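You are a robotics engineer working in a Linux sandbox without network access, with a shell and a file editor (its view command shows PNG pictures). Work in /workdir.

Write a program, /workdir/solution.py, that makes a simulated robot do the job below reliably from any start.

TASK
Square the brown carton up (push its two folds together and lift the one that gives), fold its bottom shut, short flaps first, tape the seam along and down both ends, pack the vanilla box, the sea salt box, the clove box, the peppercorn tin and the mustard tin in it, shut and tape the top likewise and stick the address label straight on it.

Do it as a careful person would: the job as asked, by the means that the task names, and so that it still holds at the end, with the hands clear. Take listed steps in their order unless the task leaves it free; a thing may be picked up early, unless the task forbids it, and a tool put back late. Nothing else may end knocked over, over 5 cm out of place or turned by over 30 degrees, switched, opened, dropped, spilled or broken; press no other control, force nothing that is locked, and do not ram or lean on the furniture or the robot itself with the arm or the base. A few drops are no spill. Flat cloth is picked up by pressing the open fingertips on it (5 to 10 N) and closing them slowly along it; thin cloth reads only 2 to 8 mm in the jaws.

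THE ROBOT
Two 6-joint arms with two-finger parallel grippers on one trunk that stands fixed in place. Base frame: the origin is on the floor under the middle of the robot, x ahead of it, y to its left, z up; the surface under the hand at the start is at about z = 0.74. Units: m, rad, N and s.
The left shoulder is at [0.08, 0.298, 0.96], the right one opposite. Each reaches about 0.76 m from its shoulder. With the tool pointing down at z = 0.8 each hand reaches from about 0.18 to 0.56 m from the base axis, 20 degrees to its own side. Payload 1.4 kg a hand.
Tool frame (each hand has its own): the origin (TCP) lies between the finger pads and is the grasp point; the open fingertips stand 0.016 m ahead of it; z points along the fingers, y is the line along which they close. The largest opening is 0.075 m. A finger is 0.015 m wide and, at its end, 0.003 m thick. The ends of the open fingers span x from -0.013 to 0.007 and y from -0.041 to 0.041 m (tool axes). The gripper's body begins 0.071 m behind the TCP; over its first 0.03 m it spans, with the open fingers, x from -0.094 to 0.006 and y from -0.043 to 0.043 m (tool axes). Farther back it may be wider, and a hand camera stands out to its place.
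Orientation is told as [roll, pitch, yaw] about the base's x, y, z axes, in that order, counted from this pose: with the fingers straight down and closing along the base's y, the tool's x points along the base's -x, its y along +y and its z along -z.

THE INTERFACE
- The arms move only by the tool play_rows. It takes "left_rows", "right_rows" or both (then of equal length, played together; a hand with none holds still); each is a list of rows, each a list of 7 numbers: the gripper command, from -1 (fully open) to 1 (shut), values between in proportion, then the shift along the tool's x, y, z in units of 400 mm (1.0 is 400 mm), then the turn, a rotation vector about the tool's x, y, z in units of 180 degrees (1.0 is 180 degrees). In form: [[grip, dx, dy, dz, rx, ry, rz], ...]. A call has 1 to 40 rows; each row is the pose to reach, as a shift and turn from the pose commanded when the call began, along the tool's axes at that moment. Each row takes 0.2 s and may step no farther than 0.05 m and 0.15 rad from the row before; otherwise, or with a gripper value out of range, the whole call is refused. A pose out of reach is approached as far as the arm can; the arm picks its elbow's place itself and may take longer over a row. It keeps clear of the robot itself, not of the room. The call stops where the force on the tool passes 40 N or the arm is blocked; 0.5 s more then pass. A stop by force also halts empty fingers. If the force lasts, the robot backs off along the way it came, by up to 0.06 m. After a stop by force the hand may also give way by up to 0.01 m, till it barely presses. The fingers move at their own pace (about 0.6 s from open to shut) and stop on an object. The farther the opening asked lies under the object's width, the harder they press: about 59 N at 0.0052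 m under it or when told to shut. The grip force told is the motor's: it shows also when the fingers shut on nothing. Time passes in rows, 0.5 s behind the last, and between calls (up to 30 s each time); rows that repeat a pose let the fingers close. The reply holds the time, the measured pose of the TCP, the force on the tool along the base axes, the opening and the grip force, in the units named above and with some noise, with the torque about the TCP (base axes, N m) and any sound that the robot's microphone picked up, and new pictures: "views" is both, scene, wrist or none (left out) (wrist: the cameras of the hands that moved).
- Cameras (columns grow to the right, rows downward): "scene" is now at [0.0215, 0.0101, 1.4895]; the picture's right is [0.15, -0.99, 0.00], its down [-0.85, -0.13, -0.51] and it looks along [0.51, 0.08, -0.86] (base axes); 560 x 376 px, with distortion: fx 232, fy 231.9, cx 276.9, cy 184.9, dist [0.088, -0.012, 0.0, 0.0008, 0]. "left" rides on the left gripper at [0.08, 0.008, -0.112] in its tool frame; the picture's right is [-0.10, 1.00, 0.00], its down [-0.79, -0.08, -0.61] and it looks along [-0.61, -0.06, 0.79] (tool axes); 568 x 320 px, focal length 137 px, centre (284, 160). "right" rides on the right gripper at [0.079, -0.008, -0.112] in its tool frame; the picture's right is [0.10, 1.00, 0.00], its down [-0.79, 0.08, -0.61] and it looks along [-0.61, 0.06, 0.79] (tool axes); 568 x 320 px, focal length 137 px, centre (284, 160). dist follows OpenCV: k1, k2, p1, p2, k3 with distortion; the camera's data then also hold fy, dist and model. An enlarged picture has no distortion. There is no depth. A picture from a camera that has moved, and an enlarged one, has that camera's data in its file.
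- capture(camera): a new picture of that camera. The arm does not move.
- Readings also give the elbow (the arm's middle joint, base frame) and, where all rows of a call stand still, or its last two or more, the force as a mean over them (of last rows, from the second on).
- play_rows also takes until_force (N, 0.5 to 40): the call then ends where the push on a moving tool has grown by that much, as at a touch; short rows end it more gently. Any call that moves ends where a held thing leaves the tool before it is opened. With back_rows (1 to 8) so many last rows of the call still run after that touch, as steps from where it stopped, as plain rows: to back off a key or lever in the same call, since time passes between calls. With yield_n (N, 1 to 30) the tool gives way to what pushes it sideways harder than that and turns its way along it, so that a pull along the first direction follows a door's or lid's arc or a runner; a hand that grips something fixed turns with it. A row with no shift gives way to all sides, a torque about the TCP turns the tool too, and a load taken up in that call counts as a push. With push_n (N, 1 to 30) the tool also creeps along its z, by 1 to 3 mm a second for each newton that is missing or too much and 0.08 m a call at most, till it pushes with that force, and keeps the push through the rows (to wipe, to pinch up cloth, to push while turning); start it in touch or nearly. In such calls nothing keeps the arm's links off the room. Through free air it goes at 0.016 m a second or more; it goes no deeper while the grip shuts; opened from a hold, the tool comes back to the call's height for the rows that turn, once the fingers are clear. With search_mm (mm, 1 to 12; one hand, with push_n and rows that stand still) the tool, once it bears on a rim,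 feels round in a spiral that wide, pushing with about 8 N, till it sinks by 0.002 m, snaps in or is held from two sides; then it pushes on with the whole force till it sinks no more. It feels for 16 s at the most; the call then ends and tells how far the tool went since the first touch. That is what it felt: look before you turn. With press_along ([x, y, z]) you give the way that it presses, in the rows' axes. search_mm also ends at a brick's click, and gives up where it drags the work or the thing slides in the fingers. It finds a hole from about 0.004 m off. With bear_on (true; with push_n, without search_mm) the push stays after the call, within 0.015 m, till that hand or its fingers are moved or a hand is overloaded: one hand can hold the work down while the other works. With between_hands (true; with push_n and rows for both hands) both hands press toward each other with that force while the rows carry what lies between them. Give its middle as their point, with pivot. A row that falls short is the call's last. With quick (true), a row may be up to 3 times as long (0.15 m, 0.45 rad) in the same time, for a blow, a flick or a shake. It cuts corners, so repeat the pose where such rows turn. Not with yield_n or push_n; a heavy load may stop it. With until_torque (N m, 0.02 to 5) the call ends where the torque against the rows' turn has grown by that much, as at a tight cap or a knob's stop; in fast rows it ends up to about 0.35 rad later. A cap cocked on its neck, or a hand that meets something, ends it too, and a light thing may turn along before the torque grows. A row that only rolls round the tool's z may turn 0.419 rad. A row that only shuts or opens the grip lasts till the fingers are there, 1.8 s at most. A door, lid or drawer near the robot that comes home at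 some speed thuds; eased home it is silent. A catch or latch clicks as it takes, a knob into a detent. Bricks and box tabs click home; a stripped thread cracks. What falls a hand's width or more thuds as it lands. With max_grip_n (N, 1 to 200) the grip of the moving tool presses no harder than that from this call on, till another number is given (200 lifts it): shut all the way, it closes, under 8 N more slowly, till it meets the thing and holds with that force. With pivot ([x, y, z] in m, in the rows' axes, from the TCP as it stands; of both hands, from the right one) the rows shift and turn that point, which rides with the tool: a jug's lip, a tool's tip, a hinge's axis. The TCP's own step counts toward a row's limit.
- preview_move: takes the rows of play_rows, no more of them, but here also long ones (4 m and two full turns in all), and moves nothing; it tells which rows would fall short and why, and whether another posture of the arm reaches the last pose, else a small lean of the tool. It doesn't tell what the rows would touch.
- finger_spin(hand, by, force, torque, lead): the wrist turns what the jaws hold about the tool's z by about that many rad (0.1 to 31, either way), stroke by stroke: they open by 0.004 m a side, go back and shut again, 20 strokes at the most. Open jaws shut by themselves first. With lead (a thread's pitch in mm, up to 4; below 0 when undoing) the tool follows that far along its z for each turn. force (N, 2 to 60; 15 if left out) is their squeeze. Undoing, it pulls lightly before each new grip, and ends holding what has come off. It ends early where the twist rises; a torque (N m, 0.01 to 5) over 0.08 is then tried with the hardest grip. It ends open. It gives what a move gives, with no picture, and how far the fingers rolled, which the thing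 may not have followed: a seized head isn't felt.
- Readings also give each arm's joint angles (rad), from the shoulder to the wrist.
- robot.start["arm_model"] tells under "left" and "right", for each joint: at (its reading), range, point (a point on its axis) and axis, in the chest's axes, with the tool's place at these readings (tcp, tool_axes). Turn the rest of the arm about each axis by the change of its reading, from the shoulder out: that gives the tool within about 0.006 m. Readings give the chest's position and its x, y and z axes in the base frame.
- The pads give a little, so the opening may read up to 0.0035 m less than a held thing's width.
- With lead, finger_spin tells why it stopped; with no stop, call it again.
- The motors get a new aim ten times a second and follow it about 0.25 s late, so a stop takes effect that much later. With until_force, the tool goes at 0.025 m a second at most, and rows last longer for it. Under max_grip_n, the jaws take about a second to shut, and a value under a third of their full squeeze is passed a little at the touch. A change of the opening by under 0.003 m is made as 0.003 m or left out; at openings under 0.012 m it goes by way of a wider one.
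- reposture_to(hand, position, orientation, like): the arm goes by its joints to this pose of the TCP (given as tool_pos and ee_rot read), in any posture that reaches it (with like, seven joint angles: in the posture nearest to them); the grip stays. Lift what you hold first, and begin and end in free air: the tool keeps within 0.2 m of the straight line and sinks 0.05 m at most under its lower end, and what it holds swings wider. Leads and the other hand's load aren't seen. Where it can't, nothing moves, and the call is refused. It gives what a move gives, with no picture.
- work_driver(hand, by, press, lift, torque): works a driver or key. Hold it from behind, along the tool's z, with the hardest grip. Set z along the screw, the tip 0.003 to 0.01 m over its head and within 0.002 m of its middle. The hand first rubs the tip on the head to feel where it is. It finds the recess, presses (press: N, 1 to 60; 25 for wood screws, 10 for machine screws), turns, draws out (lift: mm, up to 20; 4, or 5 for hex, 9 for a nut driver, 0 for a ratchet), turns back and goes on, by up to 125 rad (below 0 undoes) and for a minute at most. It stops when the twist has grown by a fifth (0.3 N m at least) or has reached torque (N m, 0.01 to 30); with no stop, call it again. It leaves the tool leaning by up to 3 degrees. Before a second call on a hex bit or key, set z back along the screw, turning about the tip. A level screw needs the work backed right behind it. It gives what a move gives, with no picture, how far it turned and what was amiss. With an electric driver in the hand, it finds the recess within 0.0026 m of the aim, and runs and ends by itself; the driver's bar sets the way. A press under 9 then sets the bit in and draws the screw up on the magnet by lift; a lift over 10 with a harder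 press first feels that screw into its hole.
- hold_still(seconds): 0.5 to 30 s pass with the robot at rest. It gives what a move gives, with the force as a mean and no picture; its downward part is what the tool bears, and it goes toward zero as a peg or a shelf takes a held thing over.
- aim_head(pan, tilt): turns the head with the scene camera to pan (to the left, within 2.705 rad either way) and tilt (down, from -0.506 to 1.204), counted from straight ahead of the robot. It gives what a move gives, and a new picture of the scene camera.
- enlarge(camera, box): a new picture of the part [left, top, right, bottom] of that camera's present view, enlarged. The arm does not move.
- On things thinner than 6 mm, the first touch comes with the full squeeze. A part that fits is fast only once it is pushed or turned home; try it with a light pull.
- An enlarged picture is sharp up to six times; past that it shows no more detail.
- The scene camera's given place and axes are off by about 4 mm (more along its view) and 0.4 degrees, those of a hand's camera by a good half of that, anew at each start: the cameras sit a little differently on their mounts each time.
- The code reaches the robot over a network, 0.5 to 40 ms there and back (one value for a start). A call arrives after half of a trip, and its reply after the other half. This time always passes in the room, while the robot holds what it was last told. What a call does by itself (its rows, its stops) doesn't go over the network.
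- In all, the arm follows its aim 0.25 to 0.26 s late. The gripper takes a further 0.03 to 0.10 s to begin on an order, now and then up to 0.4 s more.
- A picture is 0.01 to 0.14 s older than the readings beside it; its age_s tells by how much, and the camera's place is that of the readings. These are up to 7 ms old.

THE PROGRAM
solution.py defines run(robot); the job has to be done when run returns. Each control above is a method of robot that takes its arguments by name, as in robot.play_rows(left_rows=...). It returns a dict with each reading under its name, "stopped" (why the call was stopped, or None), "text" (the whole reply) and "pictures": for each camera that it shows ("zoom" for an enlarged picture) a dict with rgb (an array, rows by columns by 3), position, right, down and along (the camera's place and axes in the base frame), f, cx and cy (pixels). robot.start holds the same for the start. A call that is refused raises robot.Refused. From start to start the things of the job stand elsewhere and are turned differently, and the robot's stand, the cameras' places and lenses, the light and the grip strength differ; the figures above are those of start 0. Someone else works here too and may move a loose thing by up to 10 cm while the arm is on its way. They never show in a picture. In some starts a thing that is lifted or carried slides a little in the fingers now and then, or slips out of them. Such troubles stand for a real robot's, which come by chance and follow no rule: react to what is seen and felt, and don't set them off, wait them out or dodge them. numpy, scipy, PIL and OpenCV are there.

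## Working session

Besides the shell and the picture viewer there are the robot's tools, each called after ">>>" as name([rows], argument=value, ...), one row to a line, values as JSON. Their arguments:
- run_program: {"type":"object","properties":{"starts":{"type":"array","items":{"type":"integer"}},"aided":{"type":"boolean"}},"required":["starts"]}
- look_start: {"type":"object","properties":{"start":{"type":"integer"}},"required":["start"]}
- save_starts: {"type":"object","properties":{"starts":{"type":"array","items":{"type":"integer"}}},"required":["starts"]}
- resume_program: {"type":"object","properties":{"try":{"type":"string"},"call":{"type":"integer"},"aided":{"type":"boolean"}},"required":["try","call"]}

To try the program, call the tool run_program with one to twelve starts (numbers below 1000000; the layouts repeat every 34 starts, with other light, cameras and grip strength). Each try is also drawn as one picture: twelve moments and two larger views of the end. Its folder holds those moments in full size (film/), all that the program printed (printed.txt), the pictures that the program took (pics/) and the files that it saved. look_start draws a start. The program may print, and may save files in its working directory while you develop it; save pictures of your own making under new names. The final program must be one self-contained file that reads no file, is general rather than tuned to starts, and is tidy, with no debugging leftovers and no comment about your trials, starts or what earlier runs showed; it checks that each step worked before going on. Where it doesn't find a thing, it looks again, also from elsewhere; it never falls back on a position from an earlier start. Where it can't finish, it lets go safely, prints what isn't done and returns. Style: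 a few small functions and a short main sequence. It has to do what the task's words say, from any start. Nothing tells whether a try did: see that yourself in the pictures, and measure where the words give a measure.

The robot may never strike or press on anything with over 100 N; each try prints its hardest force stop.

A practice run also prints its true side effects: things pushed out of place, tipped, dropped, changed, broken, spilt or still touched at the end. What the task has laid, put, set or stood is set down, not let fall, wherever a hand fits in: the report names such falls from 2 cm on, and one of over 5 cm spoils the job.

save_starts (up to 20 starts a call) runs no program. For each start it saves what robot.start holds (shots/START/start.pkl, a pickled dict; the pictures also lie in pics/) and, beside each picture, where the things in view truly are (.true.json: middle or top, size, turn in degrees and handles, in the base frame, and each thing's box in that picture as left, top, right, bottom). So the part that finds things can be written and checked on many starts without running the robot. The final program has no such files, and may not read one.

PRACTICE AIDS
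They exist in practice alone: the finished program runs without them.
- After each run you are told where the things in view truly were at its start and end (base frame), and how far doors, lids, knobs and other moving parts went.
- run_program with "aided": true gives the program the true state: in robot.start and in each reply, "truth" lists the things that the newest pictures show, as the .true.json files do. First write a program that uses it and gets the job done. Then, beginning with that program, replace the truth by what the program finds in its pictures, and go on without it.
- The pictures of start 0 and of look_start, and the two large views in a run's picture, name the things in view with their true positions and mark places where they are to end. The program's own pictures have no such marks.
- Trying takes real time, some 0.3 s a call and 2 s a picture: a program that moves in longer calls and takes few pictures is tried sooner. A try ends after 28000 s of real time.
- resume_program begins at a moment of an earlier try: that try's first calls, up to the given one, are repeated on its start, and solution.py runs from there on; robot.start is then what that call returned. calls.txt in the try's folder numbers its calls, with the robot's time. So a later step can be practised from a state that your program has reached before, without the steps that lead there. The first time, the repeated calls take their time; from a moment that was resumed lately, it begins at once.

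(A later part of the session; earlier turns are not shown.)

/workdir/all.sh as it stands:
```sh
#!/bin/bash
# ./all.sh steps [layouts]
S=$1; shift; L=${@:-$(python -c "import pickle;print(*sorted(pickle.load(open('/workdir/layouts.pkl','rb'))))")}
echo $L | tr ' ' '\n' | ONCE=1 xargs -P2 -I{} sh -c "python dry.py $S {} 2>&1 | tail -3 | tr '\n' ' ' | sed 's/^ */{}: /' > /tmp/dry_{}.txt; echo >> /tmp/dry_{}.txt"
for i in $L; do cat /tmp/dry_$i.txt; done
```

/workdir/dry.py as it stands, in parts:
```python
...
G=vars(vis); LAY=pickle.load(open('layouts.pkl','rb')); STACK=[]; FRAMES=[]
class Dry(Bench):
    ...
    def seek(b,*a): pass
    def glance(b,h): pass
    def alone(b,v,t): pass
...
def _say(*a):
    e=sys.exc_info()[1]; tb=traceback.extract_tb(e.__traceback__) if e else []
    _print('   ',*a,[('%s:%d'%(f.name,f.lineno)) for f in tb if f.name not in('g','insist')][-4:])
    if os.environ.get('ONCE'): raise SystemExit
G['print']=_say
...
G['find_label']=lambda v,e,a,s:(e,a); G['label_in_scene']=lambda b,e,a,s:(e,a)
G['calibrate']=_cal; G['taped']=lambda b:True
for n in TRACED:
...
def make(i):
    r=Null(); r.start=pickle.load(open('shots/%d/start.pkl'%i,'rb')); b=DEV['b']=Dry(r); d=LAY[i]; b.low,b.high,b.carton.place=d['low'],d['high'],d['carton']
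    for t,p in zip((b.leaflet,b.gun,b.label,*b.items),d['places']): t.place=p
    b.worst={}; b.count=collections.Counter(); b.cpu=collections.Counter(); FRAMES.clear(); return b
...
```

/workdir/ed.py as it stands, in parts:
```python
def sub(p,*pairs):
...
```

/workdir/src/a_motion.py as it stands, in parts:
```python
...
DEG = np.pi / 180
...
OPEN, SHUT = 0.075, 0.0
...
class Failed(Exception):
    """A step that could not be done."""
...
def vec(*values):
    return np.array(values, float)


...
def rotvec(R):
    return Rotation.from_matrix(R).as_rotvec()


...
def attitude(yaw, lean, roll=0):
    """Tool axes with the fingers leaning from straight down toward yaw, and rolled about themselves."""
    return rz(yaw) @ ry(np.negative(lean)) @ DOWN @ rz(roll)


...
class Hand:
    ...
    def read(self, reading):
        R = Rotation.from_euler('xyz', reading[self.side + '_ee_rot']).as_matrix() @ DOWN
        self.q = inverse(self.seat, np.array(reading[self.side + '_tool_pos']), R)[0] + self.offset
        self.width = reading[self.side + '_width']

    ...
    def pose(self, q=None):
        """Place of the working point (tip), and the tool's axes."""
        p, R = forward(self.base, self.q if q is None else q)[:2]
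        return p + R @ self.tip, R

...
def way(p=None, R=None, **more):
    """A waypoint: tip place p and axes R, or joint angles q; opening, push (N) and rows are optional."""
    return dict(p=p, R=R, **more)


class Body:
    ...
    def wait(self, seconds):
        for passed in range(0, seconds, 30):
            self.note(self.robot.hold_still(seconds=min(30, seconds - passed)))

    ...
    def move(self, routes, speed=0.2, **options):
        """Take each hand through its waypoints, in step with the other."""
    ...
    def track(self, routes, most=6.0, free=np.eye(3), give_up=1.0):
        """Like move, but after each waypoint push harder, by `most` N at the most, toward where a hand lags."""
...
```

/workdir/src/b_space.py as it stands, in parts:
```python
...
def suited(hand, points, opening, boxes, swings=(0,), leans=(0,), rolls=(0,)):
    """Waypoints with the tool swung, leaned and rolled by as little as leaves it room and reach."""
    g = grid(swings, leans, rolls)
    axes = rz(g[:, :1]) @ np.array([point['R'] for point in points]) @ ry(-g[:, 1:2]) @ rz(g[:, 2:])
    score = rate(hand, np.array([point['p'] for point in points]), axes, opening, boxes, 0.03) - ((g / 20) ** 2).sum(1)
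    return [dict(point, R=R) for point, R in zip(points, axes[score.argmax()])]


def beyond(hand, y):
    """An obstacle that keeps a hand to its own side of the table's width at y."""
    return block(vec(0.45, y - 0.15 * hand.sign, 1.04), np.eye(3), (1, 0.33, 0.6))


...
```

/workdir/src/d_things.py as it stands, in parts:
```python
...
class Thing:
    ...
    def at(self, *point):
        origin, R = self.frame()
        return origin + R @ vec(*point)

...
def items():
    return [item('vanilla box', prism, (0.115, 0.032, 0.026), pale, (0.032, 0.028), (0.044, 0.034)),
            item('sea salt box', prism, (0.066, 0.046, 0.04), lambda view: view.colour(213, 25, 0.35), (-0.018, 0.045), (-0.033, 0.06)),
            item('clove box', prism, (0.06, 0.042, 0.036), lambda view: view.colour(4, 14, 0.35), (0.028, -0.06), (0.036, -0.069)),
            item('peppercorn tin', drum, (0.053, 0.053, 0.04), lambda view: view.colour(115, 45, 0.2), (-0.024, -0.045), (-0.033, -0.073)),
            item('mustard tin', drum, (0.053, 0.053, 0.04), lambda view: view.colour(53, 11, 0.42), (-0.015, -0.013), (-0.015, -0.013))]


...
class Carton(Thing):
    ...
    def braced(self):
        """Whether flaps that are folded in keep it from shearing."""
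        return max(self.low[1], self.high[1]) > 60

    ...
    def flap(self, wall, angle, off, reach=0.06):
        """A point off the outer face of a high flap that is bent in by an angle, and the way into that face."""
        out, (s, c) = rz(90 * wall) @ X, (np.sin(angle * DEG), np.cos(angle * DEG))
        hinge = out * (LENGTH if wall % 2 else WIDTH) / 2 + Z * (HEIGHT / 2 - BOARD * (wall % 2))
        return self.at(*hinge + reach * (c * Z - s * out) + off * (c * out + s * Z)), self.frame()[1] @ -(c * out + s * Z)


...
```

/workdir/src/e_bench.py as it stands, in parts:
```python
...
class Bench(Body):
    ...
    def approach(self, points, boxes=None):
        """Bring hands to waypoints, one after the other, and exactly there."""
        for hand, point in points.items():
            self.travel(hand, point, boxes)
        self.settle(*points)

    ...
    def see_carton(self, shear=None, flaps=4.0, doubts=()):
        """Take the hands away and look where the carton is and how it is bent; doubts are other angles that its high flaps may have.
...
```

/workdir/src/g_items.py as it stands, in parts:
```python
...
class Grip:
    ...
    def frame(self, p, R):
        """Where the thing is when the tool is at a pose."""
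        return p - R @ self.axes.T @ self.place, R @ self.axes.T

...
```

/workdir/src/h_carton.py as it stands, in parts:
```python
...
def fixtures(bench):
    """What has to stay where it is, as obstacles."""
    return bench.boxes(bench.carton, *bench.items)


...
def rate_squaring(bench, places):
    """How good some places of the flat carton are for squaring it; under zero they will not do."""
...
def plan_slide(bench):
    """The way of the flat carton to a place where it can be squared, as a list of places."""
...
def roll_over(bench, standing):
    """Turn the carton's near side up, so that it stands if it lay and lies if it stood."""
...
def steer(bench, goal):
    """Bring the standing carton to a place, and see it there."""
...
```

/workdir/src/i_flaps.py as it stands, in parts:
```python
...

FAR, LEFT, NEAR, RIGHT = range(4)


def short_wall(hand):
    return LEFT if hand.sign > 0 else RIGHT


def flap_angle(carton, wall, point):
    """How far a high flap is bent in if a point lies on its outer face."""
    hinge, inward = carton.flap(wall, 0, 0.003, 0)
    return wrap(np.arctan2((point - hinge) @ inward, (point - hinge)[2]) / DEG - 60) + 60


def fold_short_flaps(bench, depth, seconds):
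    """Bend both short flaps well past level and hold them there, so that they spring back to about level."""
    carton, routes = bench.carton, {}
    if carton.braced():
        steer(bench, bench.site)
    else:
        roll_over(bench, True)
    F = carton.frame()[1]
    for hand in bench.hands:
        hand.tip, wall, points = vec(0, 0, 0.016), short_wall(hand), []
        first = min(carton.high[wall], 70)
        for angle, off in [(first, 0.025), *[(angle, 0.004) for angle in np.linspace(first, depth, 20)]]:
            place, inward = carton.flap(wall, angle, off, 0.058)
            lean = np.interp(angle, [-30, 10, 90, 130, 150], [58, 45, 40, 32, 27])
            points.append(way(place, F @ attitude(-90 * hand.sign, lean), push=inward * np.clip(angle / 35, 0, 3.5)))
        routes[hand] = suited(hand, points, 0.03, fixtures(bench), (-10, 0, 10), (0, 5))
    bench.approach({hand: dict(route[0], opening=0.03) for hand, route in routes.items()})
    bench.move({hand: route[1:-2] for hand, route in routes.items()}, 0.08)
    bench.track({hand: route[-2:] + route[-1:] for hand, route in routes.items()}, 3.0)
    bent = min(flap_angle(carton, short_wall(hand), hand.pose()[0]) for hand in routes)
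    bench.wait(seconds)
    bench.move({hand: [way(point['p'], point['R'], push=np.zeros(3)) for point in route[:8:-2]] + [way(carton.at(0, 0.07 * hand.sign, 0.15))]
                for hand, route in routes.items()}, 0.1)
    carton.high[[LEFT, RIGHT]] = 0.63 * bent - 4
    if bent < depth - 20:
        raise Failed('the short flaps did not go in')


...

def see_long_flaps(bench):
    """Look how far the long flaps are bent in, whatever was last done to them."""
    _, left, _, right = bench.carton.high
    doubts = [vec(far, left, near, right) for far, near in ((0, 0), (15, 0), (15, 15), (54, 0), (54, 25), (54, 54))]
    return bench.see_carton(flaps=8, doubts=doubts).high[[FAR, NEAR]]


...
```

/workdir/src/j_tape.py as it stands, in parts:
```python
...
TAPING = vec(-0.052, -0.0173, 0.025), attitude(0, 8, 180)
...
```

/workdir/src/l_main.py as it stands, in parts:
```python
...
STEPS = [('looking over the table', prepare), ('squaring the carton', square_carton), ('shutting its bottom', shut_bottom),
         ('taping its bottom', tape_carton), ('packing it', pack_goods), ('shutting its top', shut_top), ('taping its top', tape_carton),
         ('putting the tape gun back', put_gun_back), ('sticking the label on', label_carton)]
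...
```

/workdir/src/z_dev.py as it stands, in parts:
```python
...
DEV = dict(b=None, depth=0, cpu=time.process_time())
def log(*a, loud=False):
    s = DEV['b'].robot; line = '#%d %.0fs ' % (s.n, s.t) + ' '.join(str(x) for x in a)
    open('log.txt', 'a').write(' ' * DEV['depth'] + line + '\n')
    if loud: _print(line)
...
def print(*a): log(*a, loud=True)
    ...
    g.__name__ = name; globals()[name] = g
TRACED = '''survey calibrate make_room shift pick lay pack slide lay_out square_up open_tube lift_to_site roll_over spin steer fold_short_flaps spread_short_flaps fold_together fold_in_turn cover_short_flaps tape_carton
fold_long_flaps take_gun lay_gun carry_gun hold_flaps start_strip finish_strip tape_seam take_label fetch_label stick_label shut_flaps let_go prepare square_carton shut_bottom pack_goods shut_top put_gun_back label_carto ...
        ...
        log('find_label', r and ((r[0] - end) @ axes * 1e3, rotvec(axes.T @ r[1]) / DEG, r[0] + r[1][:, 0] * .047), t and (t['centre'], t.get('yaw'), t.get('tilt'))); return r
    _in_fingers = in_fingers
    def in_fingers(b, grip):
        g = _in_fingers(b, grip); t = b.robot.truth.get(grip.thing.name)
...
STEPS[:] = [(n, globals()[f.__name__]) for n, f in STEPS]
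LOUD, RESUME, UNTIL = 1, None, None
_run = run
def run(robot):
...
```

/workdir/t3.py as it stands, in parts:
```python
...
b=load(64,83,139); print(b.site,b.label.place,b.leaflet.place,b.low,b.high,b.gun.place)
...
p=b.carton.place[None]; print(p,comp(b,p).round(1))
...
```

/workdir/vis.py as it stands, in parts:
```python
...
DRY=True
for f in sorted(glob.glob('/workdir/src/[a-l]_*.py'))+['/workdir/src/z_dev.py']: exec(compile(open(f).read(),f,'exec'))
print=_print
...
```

```bash
cd /workdir && cat > e2.py <<'EOF'
from ed import sub
sub('i_flaps.py',
(('def fold_short_flaps(','def see_long_flaps('),
'''def spread_flaps(bench, walls, depth, seconds):
    """Bend two opposite flaps outward, one with each hand."""
    carton, routes, F = bench.carton, {}, bench.carton.frame()[1]
    for hand, wall in zip(bench.hands, walls):
        hand.tip, short = vec(0, 0, 0.016), wall == short_wall(hand)
        axes, aside = (F @ attitude(0, 25), 0) if short else (F @ attitude(-90 * hand.sign, 45), 0.028 * hand.sign * F @ Y)
        inside = carton.flap(wall, carton.high[wall], -0.028)[0] + aside
        points = [way(inside + 0.035 * Z, axes), way(inside, axes)]
        for angle in np.linspace(carton.high[wall], -depth, 9):
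            place, inward = carton.flap(wall, angle, -0.006)
            points.append(way(place + aside, axes, push=inward * np.clip(angle / 15, -3, 0)))
        boxes = fixtures(bench) + [beyond(hand, carton.place[1])] * short
        routes[hand] = suited(hand, points, SHUT, boxes, range(-30, 31, 15) if short else (-10, 0, 10), (-10, 0, 10) if short else (0, 4))
    bench.approach({hand: dict(route[0], opening=SHUT) for hand, route in routes.items()})
    bench.move({hand: route[1:] for hand, route in routes.items()}, 0.06)
    bench.wait(seconds)
    bench.move({hand: [way(point['p'], push=np.zeros(3)) for point in route[:2:-1] + route[:1]] for hand, route in routes.items()}, 0.1)
    carton.high[list(walls)] = 4 - 0.58 * depth


def spread_short_flaps(bench):
    """Bend the short flaps outward, to let the hand in."""
    steer(bench, bench.site)
    spread_flaps(bench, (LEFT, RIGHT), 62, 10)
    if bench.see_carton(flaps=12).high[[LEFT, RIGHT]].max() > -15:
        raise Failed('the short flaps did not stay spread')


def short_flap_route(bench, hand, depth):
    """Waypoints on which a hand folds its short flap: one in front of it, then twenty to the depth."""
    carton, wall, points = bench.carton, short_wall(hand), []
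    hand.tip, first = vec(0, 0, 0.016), min(carton.high[wall], 70)
    for angle, off in [(first, 0.025), *[(angle, 0.004) for angle in np.linspace(first, depth, 20)]]:
        place, inward = carton.flap(wall, angle, off, 0.058)
        lean = np.interp(angle, [-30, 10, 90, 130, 150], [58, 45, 40, 32, 27])
        points.append(way(place, carton.frame()[1] @ attitude(-90 * hand.sign, lean), push=inward * np.clip(angle / 35, 0, 3.5)))
    return suited(hand, points, 0.03, fixtures(bench), (-10, 0, 10), (0, 5))


def fold_short_flaps(bench, depth, seconds):
    """Bend both short flaps well past level and hold them there, so that they spring back to about level.
    If they catch on the ends of the long flaps, bend those outward."""
    carton = bench.carton
    if carton.braced():
        steer(bench, bench.site)
    else:
        roll_over(bench, True)
    routes = {hand: short_flap_route(bench, hand, depth) for hand in bench.hands}
    bent = lambda: min(flap_angle(carton, short_wall(hand), hand.pose()[0]) for hand in routes)
    bench.approach({hand: dict(route[0], opening=0.03) for hand, route in routes.items()})
    bench.move({hand: route[1:13] for hand, route in routes.items()}, 0.08)
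    if bent() < CAUGHT:
        bench.move({hand: [way(point['p'], point['R'], push=np.zeros(3)) for point in route[6::-2]] for hand, route in routes.items()}, 0.1)
        bench.see_carton(flaps=15)
        spread_flaps(bench, (FAR, NEAR), 24, 3)
        raise Failed('the short flaps caught on the long ones')
    bench.move({hand: route[13:-2] for hand, route in routes.items()}, 0.08)
    bench.track({hand: route[-2:] + route[-1:] for hand, route in routes.items()}, 3.0)
    reached = bent()
    bench.wait(seconds)
    bench.move({hand: [way(point['p'], point['R'], push=np.zeros(3)) for point in route[:8:-2]] + [way(carton.at(0, 0.07 * hand.sign, 0.15))]
                for hand, route in routes.items()}, 0.1)
    carton.high[[LEFT, RIGHT]] = 0.63 * reached - 4
    if reached < depth - 20:
        raise Failed('the short flaps did not go in')


'''),
('FAR, LEFT, NEAR, RIGHT = range(4)\n','FAR, LEFT, NEAR, RIGHT = range(4)\nCAUGHT = 22\n'))
EOF
cat ed.py; python e2.py && grep -n "def see_long_flaps" src/i_flaps.py; cat src/h_carton.py
```

```text
def sub(p,*pairs):
    p='/workdir/src/'+p; s=open(p).read()
    for a,b in pairs:
        if isinstance(a,tuple):
            i=s.index(a[0]); j=s.index(a[1],i+1) if a[1] else len(s); s=s[:i]+b+s[j:]
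        else:
            assert s.count(a)==1,(p,a,s.count(a)); s=s.replace(a,b)
    open(p,'w').write(s)
86:def see_long_flaps(bench):


# ---------------------------------------------------------------- moving and squaring the carton

FINGERTIP = vec(0.004, 0, 0.016)
AT_FOLD = {'left': (vec(0.004, -0.003, 0.016), rx(-33) @ attitude(0, 15), SHUT), 'right': (vec(0.004, 0.0075, 0.016), rx(38) @ attitude(0, 15), 0.009)}
OFF_FOLD = vec(0.004, 0.13, 0.02)
FLAT_RIM = np.vstack([grid(np.linspace(-0.126, 0.126, 13), (-0.255, 0.105), [0]), grid((-0.126, 0.126), np.linspace(-0.255, 0.105, 19), [0])])


def fixtures(bench):
    """What has to stay where it is, as obstacles."""
    return bench.boxes(bench.carton, *bench.items)


def choose_site(bench):
    """Choose where the carton is worked on, in easy reach and clear of the feeder, the leaflet and the table's edge."""
    spots = grid(np.arange(0.39, 0.47, 0.005), np.arange(-0.02, 0.13, 0.005), [0.8])
    room = np.min([distance(spots, box) for box in fixtures(bench)[1:]], 0)
    score = np.minimum(room - 0.24, 0) + np.minimum(bench.inside(spots) - 0.11, 0) - 0.3 * np.linalg.norm(spots[:, :2] - (0.425, 0), axis=1)
    bench.site = vec(*spots[score.argmax(), :2], 0)


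def site_zone(bench):
    return upright(bench.site[0] + 0.015, bench.site[1], (0.36, 0.4, 0.1), TABLE)


def fold(angle):
    """Where the right fold is when the carton has opened by an angle, from the middle of the wall that it lies on."""
    return vec(0, -LENGTH / 2 - WIDTH * np.cos(angle * DEG), 0.002 + WIDTH * np.sin(angle * DEG))


def flat_room(bench, places):
    """The gap that the flat carton leaves to the fixtures at some places."""
    rims = (places * vec(1, 1, 0) + (TABLE + 0.005) * Z)[..., None, :] + FLAT_RIM @ np.swapaxes(rz(places[..., 2]), -1, -2)
    return np.min([distance(rims, box).min(-1) for box in fixtures(bench)[1:]], 0)


def rate_squaring(bench, places):
    """How good some places of the flat carton are for squaring it; under zero they will not do."""
    origins, frames = places * vec(1, 1, 0) + TABLE * Z, rz(places[:, 2])
    scores = [100 * flat_room(bench, places), 100 * bench.inside(origins + frames @ fold(0)) - 3, 100 * bench.inside(origins) - 7, 100 * places[:, 0] - 34]
    for hand, path in zip(bench.hands, ([vec(0.004, 0.117, 0.002), OFF_FOLD], [fold(2) + vec(0.004, -0.012, 0), fold(45), fold(90), fold(135)])):
        hand.tip, axes, opening = AT_FOLD[hand.side]
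        q, margin = hand.solve(origins[:, None] + np.array(path) @ np.swapaxes(frames, 1, 2), (frames @ axes)[:, None])
        scores += [6 * margin.min(1) - 0.06, 100 * clearance(hand, q, opening, fixtures(bench)[1:]).min(1) - 1.4]
    lifting = bench.right.solve(origins + frames @ vec(-0.018, -0.12, 0.118), frames @ ry(-68) @ attitude(90, 52, 180))[1]
    return np.min(scores + [10 * lifting], 0)


def slide_path(start, via, goal):
    """Places of the flat carton on the way from start by via to goal; its middle moves in straight lines."""
    middle = lambda place, sign: place + sign * apply(rz(place[..., 2]), WIDTH / 2 * Y)
    t = np.linspace(0, 1, 7)[:, None]
    a, b, c = (middle(place, -1)[..., None, :] for place in np.broadcast_arrays(start, via, goal))
    return middle(np.concatenate([a + t * (b - a), b + t[1:] * (c - b)], -2), 1)


def plan_slide(bench):
    """The way of the flat carton to a place where it can be squared, as a list of places."""
    start = bench.carton.place
    places = np.vstack([start, grid(np.arange(0.36, 0.51, 0.02), np.arange(-0.04, 0.25, 0.02), range(-30, 31, 10))])
    effort = np.linalg.norm((places - start) * vec(1, 1, 0.002), axis=1) + np.linalg.norm((places - bench.site) * vec(1, 1, 0.003), axis=1)
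    goal = places[(np.minimum(rate_squaring(bench, places), 1.2) - 3 * effort + 0.3 * (places == start).all(1)).argmax()]
    detours = grid(np.arange(-0.09, 0.1, 0.03), np.arange(-0.09, 0.1, 0.03), vec(-0.4, 0, 0.4) * (goal - start)[2])
    paths = slide_path(start, slide_path(start, start, goal)[9] + detours, goal)
    room = np.minimum(flat_room(bench, paths), np.minimum(0.012, flat_room(bench, start) + np.linspace(0, 0.04, 13)))
    support = bench.inside(paths - apply(rz(paths[..., 2]), WIDTH / 2 * Y)).min(1)
    return paths[(room.sum(1) + np.minimum(support - 0.07, 0) - 0.05 * np.linalg.norm(detours * vec(1, 1, 0.001), axis=1)).argmax()]


def squaring_zone(bench):
    """Where the flat carton and the hands will pass, as boxes."""
    path = plan_slide(bench)
    flat = lambda place, y, size: block(vec(*place[:2], TABLE) + rz(place[2]) @ (y * Y), rz(place[2]), size)
    return [flat(place, -0.075, (0.27, 0.38, 0.1)) for place in path[1:]] + [flat(path[-1], 0.06, (0.28, 0.24, 0.1)), site_zone(bench)]


def slide(bench, path):
    """Slide the flat carton along some places with a fingertip of each hand."""
    middles = path * vec(1, 1, 0) - apply(rz(path[:, 2]), WIDTH / 2 * Y) + (TABLE + 0.008) * Z
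    turns, back = rz(path[:, 2] - path[:, 2].mean()), np.clip(0.43 - middles[:, 0].mean(), -0.03, 0.03)
    routes = {}
    for hand in bench.hands:
        hand.tip = FINGERTIP
        points = [way(p, attitude(-45 * hand.sign, 30), push=-6 * Z) for p in middles + turns @ vec(back, 0.095 * hand.sign, 0)]
        routes[hand] = suited(hand, points, SHUT, bench.boxes(bench.carton)[1:] + [beyond(hand, middles[:, 1].mean())], range(-75, 76, 15), range(-24, 9, 8))
    bench.approach({hand: way(route[0]['p'] + 0.04 * Z, route[0]['R'], opening=SHUT) for hand, route in routes.items()})
    bench.move({hand: [way(route[0]['p']), dict(route[0], rows=3)] for hand, route in routes.items()}, 0.06)
    bench.track({hand: route[1:] + route[-1:] for hand, route in routes.items()}, 6.0, np.diag([1.0, 1, 0]))
    bench.move({hand: [way(hand.pose()[0], push=np.zeros(3)), way(hand.pose()[0] + 0.06 * Z)] for hand in routes}, 0.08)


def lay_out(bench):
    """Bring the flat carton to where both hands get at its folds."""
    for _ in range(8):
        carton = bench.see_carton(0.5, 0.01)
        path = plan_slide(bench)
        if np.linalg.norm((path[-1] - carton.place) * vec(1, 1, 0.002)) < 0.03 and rate_squaring(bench, carton.place[None])[0] > 0:
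            return
        within = (np.abs(path - carton.place) < vec(0.15, 0.15, 36)).all(1)
        path = path[:max(2, within.cumprod().sum())]
        slide(bench, path[np.unique(np.linspace(0, len(path) - 1, 5).round().astype(int))])
        carton.place = path[-1]
    raise Failed('the flat carton does not slide into place')


def on_table(carton, point):
    return carton.at(*point - (BOARD + WIDTH / 2) * Z)


def meet_folds(bench, start):
    """Set a fingertip behind the left fold and push the carton against it with another. Gives how far that one lies off its fold."""
    (left, right), carton = bench.hands, bench.carton
    F = carton.frame()[1]
    outside = {left: on_table(carton, vec(0.004, LENGTH / 2 + 0.008, 0.002)), right: on_table(carton, fold(start) + vec(0.004, -0.012, 0))}
    for hand in outside:
        hand.tip = AT_FOLD[hand.side][0]
    bench.approach({hand: way(outside[hand] + 0.025 * Z, F @ AT_FOLD[hand.side][1], opening=AT_FOLD[hand.side][2]) for hand in outside})
    bench.move({hand: way(outside[hand], push=-1.5 * Z * (hand is left or start < 8)) for hand in outside}, 0.05)
    raised = (right.pose()[0] - outside[right])[2] + 0.001
    carton.place = carton.place + F @ vec(0, (left.pose()[0] - outside[left]) @ F @ Y + 0.011, 0)
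    end = on_table(carton, fold(start)) + raised * Z
    bench.move({right: [way(outside[right] + raised * Z, push=np.zeros(3)), way(end), way(push=F @ (4 * Y))]}, 0.03)
    bench.move({left: way(push=F @ vec(0, -6, -2)), right: way(push=F @ (6 * Y))})
    return raised * Z + F @ Y * ((right.pose()[0] - end) @ F @ Y)


def open_tube(bench, start, force):
    """Push the folds together and lift the right one till the carton is square."""
    (left, right), carton = bench.hands, bench.carton
    offset, F = meet_folds(bench, start), carton.frame()[1]
    apart = lambda: np.linalg.norm(left.pose()[0] - right.pose()[0])
    chord = lambda angle: np.linalg.norm(fold(angle) - vec(0, LENGTH / 2, 0.002))

    def bend(angles, force):
        pushes = [F @ rx(-angle) @ vec(0, np.interp(angle, [20, 40, 60], [force, min(force, 7), 3.5]), 1.5) for angle in angles]
        bench.move({right: [way(on_table(carton, fold(angle)) + offset, push=push) for angle, push in zip(angles, pushes)],
                    left: [way(push=-push * vec(1, 1, 0) - 2 * Z) for push in pushes]}, 0.05)

    slack = apart() - chord(start)
    if start < 40:
        bend([start + 3, *np.arange(start + 3, 44, 3), 44], force)
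        if abs(apart() - chord(44) - slack) > 0.013:
            bend([30, 20, 10, 3], 3)
            raise Failed('the folds did not give')
    bend(np.arange(np.clip(start, 44, 86) + 4, 93, 4), force)


def square_up(bench, forces):
    """Open the carton and bend it well past square, so that it springs back to square."""
    (left, right), carton = bench.hands, bench.carton
    if bench.see_carton(25, 0.01 if carton.shear > 170 else 3).shear > 170:
        carton.shear = 178.0
        lay_out(bench)
    open_tube(bench, 180 - carton.shear, next(forces))
    F, carton.shear = carton.frame()[1], 88.0
    bench.move({left: [way(push=np.zeros(3)), way(on_table(carton, OFF_FOLD))]})
    bench.park(left)
    press = lambda angle, force: way(on_table(carton, fold(angle)), push=force * F @ vec(0, 0.2 - np.cos(angle * DEG), -np.sin(angle * DEG)))
    bench.move({right: [press(angle, 4) for angle in range(96, 137, 4)]})
    bench.wait(30)
    bench.move({right: [press(angle, 1) for angle in range(130, 105, -4)]})
    bench.move({right: [way(on_table(carton, fold(100) + 0.012 * Z), push=np.zeros(3)), way(on_table(carton, fold(90) + vec(0, -0.07, 0.04)))]}, 0.05)
    if abs(bench.see_carton(25).shear - 90) > 8:
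        raise Failed('the carton does not stay square')


def lifting_route(bench, hand, middles, frames):
    """Waypoints on which two fingertips go to an end wall, go along with the carton and leave it.
    Their pads grip only while the fingers stand within 40 degrees of square to the wall."""
    hand.tip, t = vec(0.005, 0, 0.016), np.clip(np.linspace(-1 / 3, 4 / 3, 11), 0, 1)
    near, up = (0.035, 0.018) if bench.carton.standing else (0.022, 0.038)
    away = np.outer([1] + [0] * 9 + [1], (0, 0.02 * hand.sign, 0.012))
    places = middles + frames @ vec(-near, 0.1085 * hand.sign, up) + away
    g = grid((15, 30, *range(40, 81, 5)), (26, 32, 38), (26, 32, 38, 48, 58)[:3 + 2 * bench.carton.braced()], (0, 8))
    axes = frames @ ry(-g[:, :1] - g[:, 3:] * (t - 0.5)) @ attitude(-90 * hand.sign, 90 - g[:, 1:2] - t ** 3 * (g[:, 2:3] - g[:, 1:2]), 180)
    score = rate(hand, np.broadcast_to(places, axes.shape[:-1]), axes, 0.05, bench.boxes(bench.carton)) - (((g - (55, 32, 32, 0)) / (50, 40, 16, 10)) ** 2).sum(1)
    return [way(p, R, push=-9 * hand.sign * frame @ Y) for p, R, frame in zip(places, axes[score.argmax()], frames)]


def lift_to_site(bench, after, angle):
    """Take the carton between both hands by its ends, turn its near side up by an angle and set it down as it is to be after."""
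    carton, t = bench.carton, np.linspace(0, 1, 7)
    (start, F), end = carton.frame(), after.frame()[0]
    frames = np.array([F] * 2 + list(rz((1 - t) * carton.place[2]) @ ry(angle * t)) + [ry(angle)] * 2)
    lowest = ((np.vstack(carton.solids()).reshape(-1, 3) - start) @ F @ frames[2:-2, 2].T).min(0)
    middles = np.array([start] * 2 + [vec(*(start + k * (end - start))[:2], TABLE + 0.02 - z) for k, z in zip(t, lowest)] + [end] * 2)
    routes = {hand: lifting_route(bench, hand, middles, frames) for hand in bench.hands}
    bench.approach({hand: dict(route[0], opening=0.05) for hand, route in routes.items()})
    bench.move({hand: [way(route[1]['p']), dict(route[1], rows=3)] for hand, route in routes.items()}, 0.05)
    if abs(np.linalg.norm(bench.left.pose()[0] - bench.right.pose()[0]) - 0.217) > 0.018:
        raise Failed('the hands did not get the carton between them')
    bench.move({hand: route[2:-2] for hand, route in routes.items()}, 0.1)
    before = carton.but(place=after.place)
    vars(carton).update(vars(after))
    bench.move({hand: [route[-2], way(push=route[-2]['push'] - Z, rows=2), way(push=np.zeros(3)), way(route[-1]['p'])] for hand, route in routes.items()}, 0.05)
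    try:
        bench.see_carton()
    except Failed:
        vars(carton).update(vars(before))
        raise


def roll_over(bench, standing):
    """Turn the carton's near side up, so that it stands if it lay and lies if it stood."""
    carton = bench.see_carton()
    if (np.abs(carton.place - bench.site) > vec(0.025, 0.035, 10)).any():
        lift_to_site(bench, carton.but(place=bench.site), 0)
    if carton.standing != standing:
        low, high = (carton.low, carton.high) if carton.standing else (np.where(carton.high > 60, 90.0, 0.0), np.zeros(4))
        lift_to_site(bench, carton.but(place=bench.site, standing=standing, low=low, high=high, shear=90.0), 90)


def spin(bench, goal, sides):
    """Turn the standing carton on the table between fingertips, at its ends or at its long sides, where the open right hand keeps it in line."""
    carton, routes = bench.carton, {}
    start, above = carton.place, 0.02 if carton.low.min() < 60 else 0.03
    for hand in bench.hands:
        hand.tip, points, lining = FINGERTIP, [], sides and hand is bench.right
        for t, gap in [(0, 0.025), *[(t, 0) for t in np.linspace(0, 1, 7)], (1, 0.025)]:
            place = start + t * (goal - start)
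            (middle, F), yaw = carton.frame(place), place[2]
            out = hand.sign * F @ (X if sides else Y)
            if hand is bench.left:
                axes = attitude(-92 if sides else 0.9 * yaw - 90, 58)
            else:
                axes = attitude(yaw, 58) if sides else attitude(80 + 0.14 * yaw, 62, 0.35 * yaw)
            points.append(way(middle + out * ((WIDTH if sides else LENGTH) / 2 + BOARD + gap) + above * Z, axes, push=-(5 + 2 * sides) * out, opening=OPEN * lining))
        routes[hand] = suited(hand, points, OPEN * lining, bench.boxes(carton), [0] if lining else range(-20, 21, 10), range(-18, 13, 6))
    bench.approach({hand: route[0] for hand, route in routes.items()})
    bench.move({hand: [way(route[1]['p']), dict(route[1], rows=3)] for hand, route in routes.items()}, 0.05)
    bench.move({hand: route[2:-1] for hand, route in routes.items()}, 0.08)
    carton.place = goal + vec(0, 0, (start - goal)[2] * (0 if sides else 0.2))
    bench.move({hand: [way(push=np.zeros(3)), way(route[-1]['p'])] for hand, route in routes.items()}, 0.05)


def steer(bench, goal):
    """Bring the standing carton to a place, and see it there."""
    for _ in range(6):
        now = bench.see_carton().place
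        if (np.abs(now - goal) < vec(0.018, 0.018, 6)).all():
            return bench.carton
        sides = now[2] > (33 if goal[2] > 45 else 50)
        yaw = max(goal[2], 38) if sides else min(1.15 * goal[2] - 0.15 * now[2], 52)
        part = np.clip((yaw - now[2]) / (goal[2] - now[2]), 0, 1) if abs(goal[2] - now[2]) > 15 else 1
        spin(bench, vec(*(now + part * (goal - now))[:2], yaw), sides)
    raise Failed('the carton does not turn into place')
```

```bash
cd /workdir && cat > e3.py <<'EOF'
from ed import sub
sub('i_flaps.py',
(("    bent = lambda: min(flap_angle","    bench.move({hand: route[13:-2]"),
'''    bent = lambda: vec(*(flap_angle(carton, short_wall(hand), hand.pose()[0]) for hand in routes))
    bench.approach({hand: dict(route[0], opening=0.03) for hand, route in routes.items()})
    bench.move({hand: route[1:13] for hand, route in routes.items()}, 0.08)
    if bent().min() < 22:
        carton.high[[LEFT, RIGHT]] += 0.6 * np.maximum(bent() - carton.high[[LEFT, RIGHT]] - 15, 0)
        bench.move({hand: [way(point['p'], point['R'], push=np.zeros(3)) for point in route[6::-2]] for hand, route in routes.items()}, 0.1)
        bench.see_carton(flaps=15)
        spread_flaps(bench, (FAR, NEAR), 24, 3)
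        raise Failed('the short flaps caught on the long ones')
'''),
("    reached = bent()\n","    reached = bent().min()\n"),
('CAUGHT = 22\n',''))
sub('z_dev.py',
("fold_short_flaps spread_short_flaps","fold_short_flaps spread_short_flaps spread_flaps"),
("    _in_fingers = in_fingers\n","""    _see_hold = see_hold
    def see_hold(b, *s):
        r = _see_hold(b, *s); p, A = b.held[b.right]; log('see_hold', r, (p - TAPING[0]) * 1e3, rotvec(A @ TAPING[1].T) / DEG); return r
    _in_fingers = in_fingers
"""),
("LOUD, RESUME, UNTIL = 1, None, None\n","""LOUD, RESUME, UNTIL, JAM = 1, None, None, False
_fsf = fold_short_flaps
def fold_short_flaps(b, depth, s):
    if JAM and depth < 140 and not DEV.get('forced') and int(abs(b.site[0] + b.slant[1] + b.gun_rest[0]) * 1000 + b.robot.n) % JAM == 0: DEV['forced'] = 1; depth = 25; log('FORCED JAM', loud=True)
    return _fsf(b, depth, s)
"""))
EOF
python e3.py
python - <<'EOF'
s=open('/workdir/dry.py').read()
s=s.replace("def glance(b,h): pass","def glance(b,h,p=None): pass").replace("G['calibrate']=_cal;","G['see_hold']=lambda *a:True; G['JAM']=int(os.environ.get('JAM',0)); G['calibrate']=_cal;")
s=s.replace("    if os.environ.get('ONCE'): raise SystemExit","    if os.environ.get('ONCE') and 'caught' not in str(a): raise SystemExit")
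open('/workdir/dry.py','w').write(s)
EOF
cat vis.py | head -30; time JAM=1 ./all.sh 9 16 15 27 30
```

```text
import pickle,glob,os,sys,time
os.environ['OMP_NUM_THREADS']='1'
DRY=True
for f in sorted(glob.glob('/workdir/src/[a-l]_*.py'))+['/workdir/src/z_dev.py']: exec(compile(open(f).read(),f,'exec'))
print=_print
from PIL import Image
class Null:
    n=0;t=0;truth={};fresh=set()
def folder(run,start): return '/workdir/runs/%03d_start%d'%(run,start)
def data():
    for d in sorted(glob.glob('/workdir/runs/050*')):
        st,log=pickle.load(open(d+'/data.pkl','rb')); yield int(d[-2:]),st,log,{t['name']:t for l in log[:-1] for t in l[1]['truth']}
def pic(l): return list(l[1]['pictures'].values())[0]
def draw(view,solids,k=1,im=None,col=(0,255,255)):
    if im is None: im=cv2.resize((np.clip(view.rgb,0,1)**.8*255).astype('u1'),None,fx=k,fy=k,interpolation=cv2.INTER_CUBIC)
    for a,b in (view.project(edges(solids))*k if len(solids) else []):
        if np.isfinite([a,b]).all(): cv2.line(im,tuple((a*16-8).astype(int).tolist()),tuple((b*16-8).astype(int).tolist()),col,1,cv2.LINE_8,4)
    return im
def sheet(ims,cols,name='/workdir/pics/a.png'):
    h,w=max(i.shape[0] for i in ims),max(i.shape[1] for i in ims); ims=[np.pad(i,((0,h-i.shape[0]),(0,w-i.shape[1]),(0,0))) for i in ims]; ims+=[0*ims[0]]*(-len(ims)%cols)
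    Image.fromarray(np.vstack([np.hstack(ims[i:i+cols]) for i in range(0,len(ims),cols)])).save(name)
def rep(f,n):
    l=[l for l in open(f+'/replies.txt') if l.startswith('#%d '%n)][0]; d={}
    for p in l.split(' | '):
        k,_,v=p.partition(': ')
        try: d[k]=eval(v)
        except Exception: pass
    return d
def log(*a,**k): pass
def keep(*a): pass
16: ['shut_top', 'shut_flaps', 'fold_short_flaps'] FORCED JAM     Trying again: the short flaps caught on the long ones ['shut_flaps:183', 'fold_short_flaps:162', 'fold_short_flaps:74'] 16 ok t1091 cpu70 site [0.425 0.   ] [ 0.49  0.   65.  ] [ 0.36 -0.4  40.  ] shift3 slide1 spin7 | pick:l:trunk-14 shift:l:trunk-4 lay:l:carto-7 cover_short_flaps:b:arms-2 take_label:r:addre-5 
15: ['shut_top', 'shut_flaps', 'fold_short_flaps'] FORCED JAM     Trying again: the short flaps caught on the long ones ['shut_flaps:183', 'fold_short_flaps:162', 'fold_short_flaps:74'] 15 ok t1078 cpu70 site [0.39 0.  ] [ 0.455  0.    65.   ] [ 0.5  -0.48 50.  ] shift2 slide1 spin7 | lay:l:carto-6 cover_short_flaps:b:arms-9 take_label:r:addre-5 
27: Trying again: the left hand cannot reach [0.318 0.145 0.868] ['roll_over:209', 'lift_to_site:190', 'approach:49', 'travel:35'] 
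30: ['shut_top', 'shut_flaps', 'fold_short_flaps'] FORCED JAM     Trying again: the short flaps caught on the long ones ['shut_flaps:183', 'fold_short_flaps:162', 'fold_short_flaps:74'] 30 ok t1072 cpu70 site [0.425 0.   ] [ 0.49  0.   65.  ] [ 0.48 -0.54 40.  ] shift4 spin7 | pick:l:trunk-3 lay:l:carto-7 take_gun:r:addre-1 lay_gun:r:addre-1 cover_short_flaps:b:arms-2 take_label:r:addre-5 
real	2m20.707s
user	4m0.222s
sys	0m3.680s
```

```bash
cd /workdir && cat src/g_items.py && cat > q1.py <<'EOF'
import dry
from dry import *
for i in (27,16):
    b=dry.make(i); print(i,'carton',b.carton.place,'low',b.low,'label',b.label.place,'items',[t.place for t in b.items])
    STEPS[0][1](b); p=plan_slide(b); print(b.site,p[-1],rate_squaring(b,p[-1:]),rate_squaring(b,b.carton.place[None]))
    try: STEPS[1][1](b)
    except Failed as e: print(e)
    print(b.carton.place, b.worst)
EOF
ONCE=1 python q1.py 2>&1 | cut -c1-600
```

```text
# ---------------------------------------------------------------- the goods

class Grip:
    """How a hand holds one of the goods: the tool's axes and place in the frame of that thing."""

    def __init__(self, hand, thing, side, lean, back=0.0):
        self.hand, self.thing, self.side, self.width = hand, thing, side, thing.size[1 - side // 90]
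        self.axes, self.place = attitude(side, lean), max(thing.size[2] - 0.008, 0.023) * Z - back * thing.size * rz(side)[:, 0]
        self.opening = min(OPEN, self.width + 0.03)

    def best(self, places, axes, opening, boxes, cost):
        """Of some paths of the tool, the best one: its score and its waypoints."""
        self.hand.tip = np.zeros(3)
        axes = np.broadcast_to(axes, places.shape + (3,))
        between = np.concatenate([places, (places[:, 1:] + places[:, :-1]) / 2], 1), np.concatenate([axes, axes[:, 1:]], 1)
        score = rate(self.hand, *between, opening, boxes) - cost
        return score.max(), [way(p, R) for p, R in zip(places[score.argmax()], axes[score.argmax()])]

    def taking(self, boxes, slack=(0,)):
        """The way down to the thing and up with it; the jaws may meet it askew by the angles in slack."""
        thing = self.thing
        g = grid(range(0, 360, 15) if thing.round else (0, 180), [0] if thing.round else slack, slack)
        frames = rz(thing.place[2] + g[:, 0])
        axes = rz(g[:, 1]) @ frames @ turn(rz(self.side) @ X, g[:, 2] * DEG) @ self.axes
        down = thing.frame()[0] + frames @ self.place + 0.01 * np.abs(np.sin(g[:, 2:] * DEG)) * Z
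        farther = inverse(self.hand.base, down + 0.015 * unit(down - self.hand.base), axes, self.hand.offset)[1]
        cost = ((g[:, 1:] / 16) ** 2).sum(1) + 50 * max(0, self.width - 0.054) + 10 * np.maximum(-farther, 0)
        return self.best(np.stack([down + 0.03 * Z - 0.04 * axes[..., 2], down, down + 0.05 * Z], 1), axes[:, None], self.opening, boxes, cost)

    def setting(self, spots, worth, boxes, toward):
        """The way down to one of some spots on the table, if possible with the thing's length toward a point."""
        g = grid(range(len(spots)), range(0, 360, 20))
        spots, worth, frames = spots[g[:, 0].astype(int)], worth[g[:, 0].astype(int)], rz(g[:, 1])
        askew = wrap(g[:, 1] - np.arctan2(*(spots - toward).T[1::-1]) / DEG, 180) * (not self.thing.round)
        down = spots + frames @ self.place
        return self.best(np.stack([down + 0.05 * Z, down], 1), (frames @ self.axes)[:, None], self.width + 0.02, boxes, (askew / 50) ** 2 - worth)

    def stowing(self, carton, boxes):
        """The way down into the carton, over its floor to the thing's slot and down, and a first step back."""
        thing, height = self.thing, vec(1, 0.7, 0.4, 0.15, 0.055, 0.05, 0, 0.15)
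        g = grid((-100, -90, -80, 80, 90, 100) if thing.round else (-90, 90), (-12, -6, 0, 6, 12), range(-18, 19, 6), (0, 15, 30))
        frames = carton.frame()[1] @ rx(g[:, 1]) @ ry(g[:, 2]) @ rz(g[:, 0])
        floor = np.array([carton.at(*xy, 0.006 - HEIGHT / 2) for xy in [thing.entry] * 5 + [thing.slot] * 3])
        middles = floor + ((np.abs(frames[:, 2]) @ thing.size / 2)[:, None] + 0.19 * height)[..., None] * Z
        frames = turn(unit(np.cross(floor[0] - self.hand.base, Z)), g[:, 3:] * height ** 2 * DEG) @ frames[:, None]
        places = middles + frames @ (self.place - thing.size[2] / 2 * Z)
        boxes = [box for box in boxes if box[2] > TABLE + 0.012]
        return self.best(places, frames @ self.axes, self.width + 0.008, boxes, ((g[:, 1:3] / 25) ** 2).sum(1) + g[:, 3] / 200)

    def frame(self, p, R):
        """Where the thing is when the tool is at a pose."""
        return p - R @ self.axes.T @ self.place, R @ self.axes.T

    def holds(self):
        return abs(self.hand.width - self.width) < 0.007


def pick(bench, grip, points):
    """Take one of the goods, after a last look at where it stands."""
    hand, thing, before = grip.hand, grip.thing, grip.thing.place
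    bench.approach({hand: dict(points[0], opening=grip.opening)})
    if not bench.sight(hand, thing):
        raise Failed('the %s is not where it was' % thing.name)
    shift, twist = vec(*(thing.place - before)[:2], 0), rz((thing.place - before)[2] * (not thing.round))
    above, down, up = (way(point['p'] + shift, twist @ point['R']) for point in points)
    bench.move({hand: [above, down]}, 0.08)
    if hand.lag() < 0.014:
        bench.move({hand: way(opening=SHUT, rows=6)}, max_grip_n=16)
    if not grip.holds() or hand.opening:
        bench.move({hand: [way(opening=grip.opening, rows=3), above]}, 0.1)
        raise Failed('the hand did not get the %s' % thing.name)
    corners = grid(*[(-0.5, 0, 0.5)] * 3) * thing.size + thing.size[2] / 2 * Z
    hand.load = np.column_stack([(corners - grip.place) @ grip.axes, np.full(27, 0.002)])
    bench.held[hand] = grip
    bench.move({hand: up}, 0.1)


def lay(bench, grip, down, opening, back):
    """Set what a hand holds down at a waypoint, let go and draw back."""
    hand = grip.hand
    bench.move({hand: dict(down, push=-1.5 * Z)}, 0.07)
    if not grip.holds():
        raise Failed('the %s slipped from the hand' % grip.thing.name)
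    origin, R = grip.frame(*hand.pose())
    grip.thing.place = vec(*origin[:2], np.arctan2(R[1, 0], R[0, 0]) / DEG)
    hand.load = np.zeros((0, 4))
    del bench.held[hand]
    bench.move({hand: [way(opening=opening, push=np.zeros(3), rows=4)] + back}, 0.12)


def free_spots(bench, hand, thing, zone):
    """Places on the table for a thing, clear of the others and handy for packing, and what each is worth."""
    spots = grid(np.arange(0.22, 0.7, 0.02), np.arange(-0.2, 0.7, 0.02), [TABLE])
    radius = 0.006 + 0.42 * np.linalg.norm(thing.size[:2])
    apart = lambda boxes: np.min([distance(spots + 0.005 * Z, box) for box in boxes], 0) - radius
    room, reach = apart(bench.boxes(thing)[1:]), np.linalg.norm((spots - bench.left.base)[:, :2], axis=1)
    worth = 30 * np.minimum(room, 0.045) - 60 * np.clip(0.02 - apart(zone), 0, 0.1) - 15 * np.maximum(np.abs(reach - 0.34) - 0.08, 0) - 1.35
    worth -= 25 * np.maximum(0.33 - spots[:, 0], 0)
    good = (room > 0.012) & (bench.inside(spots) > radius + 0.01) & (np.linalg.norm((spots - hand.base)[:, :2], axis=1) < 0.68)
    best = np.flatnonzero(good)[np.argsort(-worth[good])[:60:3]]
    return spots[best], worth[best]


def shift(bench, thing, zone):
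    """Move one of the goods to a better place on the table, out of a zone."""
    boxes, plans = bench.boxes(thing), []
    for hand in bench.hands:
        spots, worth = free_spots(bench, hand, thing, zone)
        for side, lean, back in itertools.product((0, 90) if 0.055 < thing.size[0] < 0.07 else [0], (0, 10, 20, 30, 40, 50, 55, 60, -40), (0, -0.15) if thing.round else (0, 0.3, -0.3)):
            grip = Grip(hand, thing, side, lean, back)
            score, taking = grip.taking(boxes, range(-30, 31, 10))
            if len(spots) and score > max([-15] + [plan[0] - 3 for plan in plans]):
                more, setting = grip.setting(spots, worth, boxes, bench.left.base)
                plans.append((score + more - abs(lean) / 100 - 3 * abs(back) - thing.round * abs(back) * 10, grip, taking, setting))
    score, grip, taking, setting = max(plans, key=lambda plan: plan[0], default=(-99,) * 4)
    if score < -20:
        raise Failed('no hand can move the ' + thing.name)
    if np.linalg.norm(setting[1]['p'] - taking[1]['p']) < 0.015:
        return
    bench.park(bench.hands[grip.hand is bench.left], wide=True)
    pick(bench, grip, taking)
    bench.approach({grip.hand: setting[0]}, boxes)
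    lay(bench, grip, setting[1], grip.width + 0.02, setting[:1])


def plan_packing(bench, thing, carton):
    """The best grip that takes a thing from the table into a carton: how far it falls short of the ideal, the grip and the way to the thing."""
    boxes, plans = bench.boxes(thing, bench.carton) + carton.boxes(), []
    for lean in (-20, -10, 0, 5, 10, 15, 20, 30, 40, 50):
        grip = Grip(bench.left, thing, 0, lean)
        plans.append((grip.stowing(carton, carton.boxes())[0], grip, *grip.taking(boxes)))
    ideal = max(plan[0] for plan in plans) + 1.5
    return min(((ideal - stowing - min(score, 1.5), grip, taking) for stowing, grip, score, taking in plans), key=lambda plan: plan[0])


def make_room(bench, zone):
    """Move the goods that stand in a zone, or where they could not be packed from."""
    ready = bench.carton.but(place=bench.site, shear=90.0, standing=True, low=np.full(4, 90.0), high=vec(0, -30, 0, -30))
    for thing in sorted(bench.items, key=lambda thing: -thing.place[1]):
        for _ in range(2):
            near = min(distance(thing.solids()[0], box).min() for box in zone) < 0.005
            if not near and plan_packing(bench, thing, ready)[0] < 1.0:
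                break
            insist(bench, shift, thing, zone)


def in_fingers(bench, grip):
    """Correct a grip by how the thing shows between the fingers."""
    def slid(numbers):
        other = copy.copy(grip)
        other.axes, other.place = grip.axes @ ry(numbers[2]), grip.place + grip.axes @ vec(numbers[0], 0, numbers[1])
        return other

    def model(numbers):
        origin, R = slid(numbers).frame(*grip.hand.pose())
        return [(view, [origin + form(box) @ R.T for form, box in grip.thing.parts])]

    view = bench.glance(grip.hand)
    image = view.closed(grip.thing.colour(view).astype(np.float32), grip.hand.pose()[0], 0.008)
    numbers, met = match(model, [image], np.zeros(3), vec(0.006, 0.004, 6), (0.014, 0.01, 0.006, 0.004, 0.004))
    return slid(numbers) if met[0] > 0.5 else grip


def stow(bench, grip, path):
    """Lower what a hand holds into its slot or, where it lands on something there, a little beside it."""
    hand = grip.hand
    for aside in 0.012 * np.array([0 * X, -Y, Y, -X, X]):
        points = [way(point['p'] + aside, point['R']) for point in path]
        bench.move({hand: points[1:6]}, 0.07)
        if hand.pose()[0][2] < points[5]['p'][2] + 0.012:
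            bench.settle(hand)
            return lay(bench, grip, points[6], grip.width + 0.008, points[7:] + points[2::-1])
    bench.move({hand: points[2::-1]}, 0.07)
    raise Failed('the %s finds no room in the carton' % grip.thing.name)


def pack(bench, thing):
    """Put one of the goods into the open carton."""
    if thing in bench.packed:
        return
    carton = bench.see_carton()
    if plan_packing(bench, thing, carton)[0] > 1.6:
        shift(bench, thing, [site_zone(bench)])
    shortfall, grip, taking = plan_packing(bench, thing, carton)
    if shortfall > 10:
        raise Failed('no grip takes the %s into the carton' % thing.name)
    boxes = bench.boxes(thing)
    pick(bench, grip, taking)
    bench.approach({grip.hand: grip.stowing(carton, boxes)[1][0]}, boxes)
    grip = bench.held[grip.hand] = in_fingers(bench, grip)
    stow(bench, grip, grip.stowing(carton, boxes)[1])
    bench.packed.append(thing)
27 carton [ 0.318 -0.105 -2.   ] low [ 0.196 -0.744] label [ 0.5   -0.425  0.   ] items [array([  0.571,   0.16 , -95.   ]), array([  0.25 ,   0.303, 147.   ]), array([  0.52 ,  -0.112, 155.   ]), array([ 0.496,  0.212, 78.   ]), array([ 0.381,  0.202, -4.   ])]
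[0.39 0.   0.  ] [ 0.38  0.02 20.  ] [1.849] [-2.203]
    Trying again: the left hand cannot reach [0.318 0.145 0.868] ['roll_over:209', 'lift_to_site:190', 'approach:49', 'travel:35']
```

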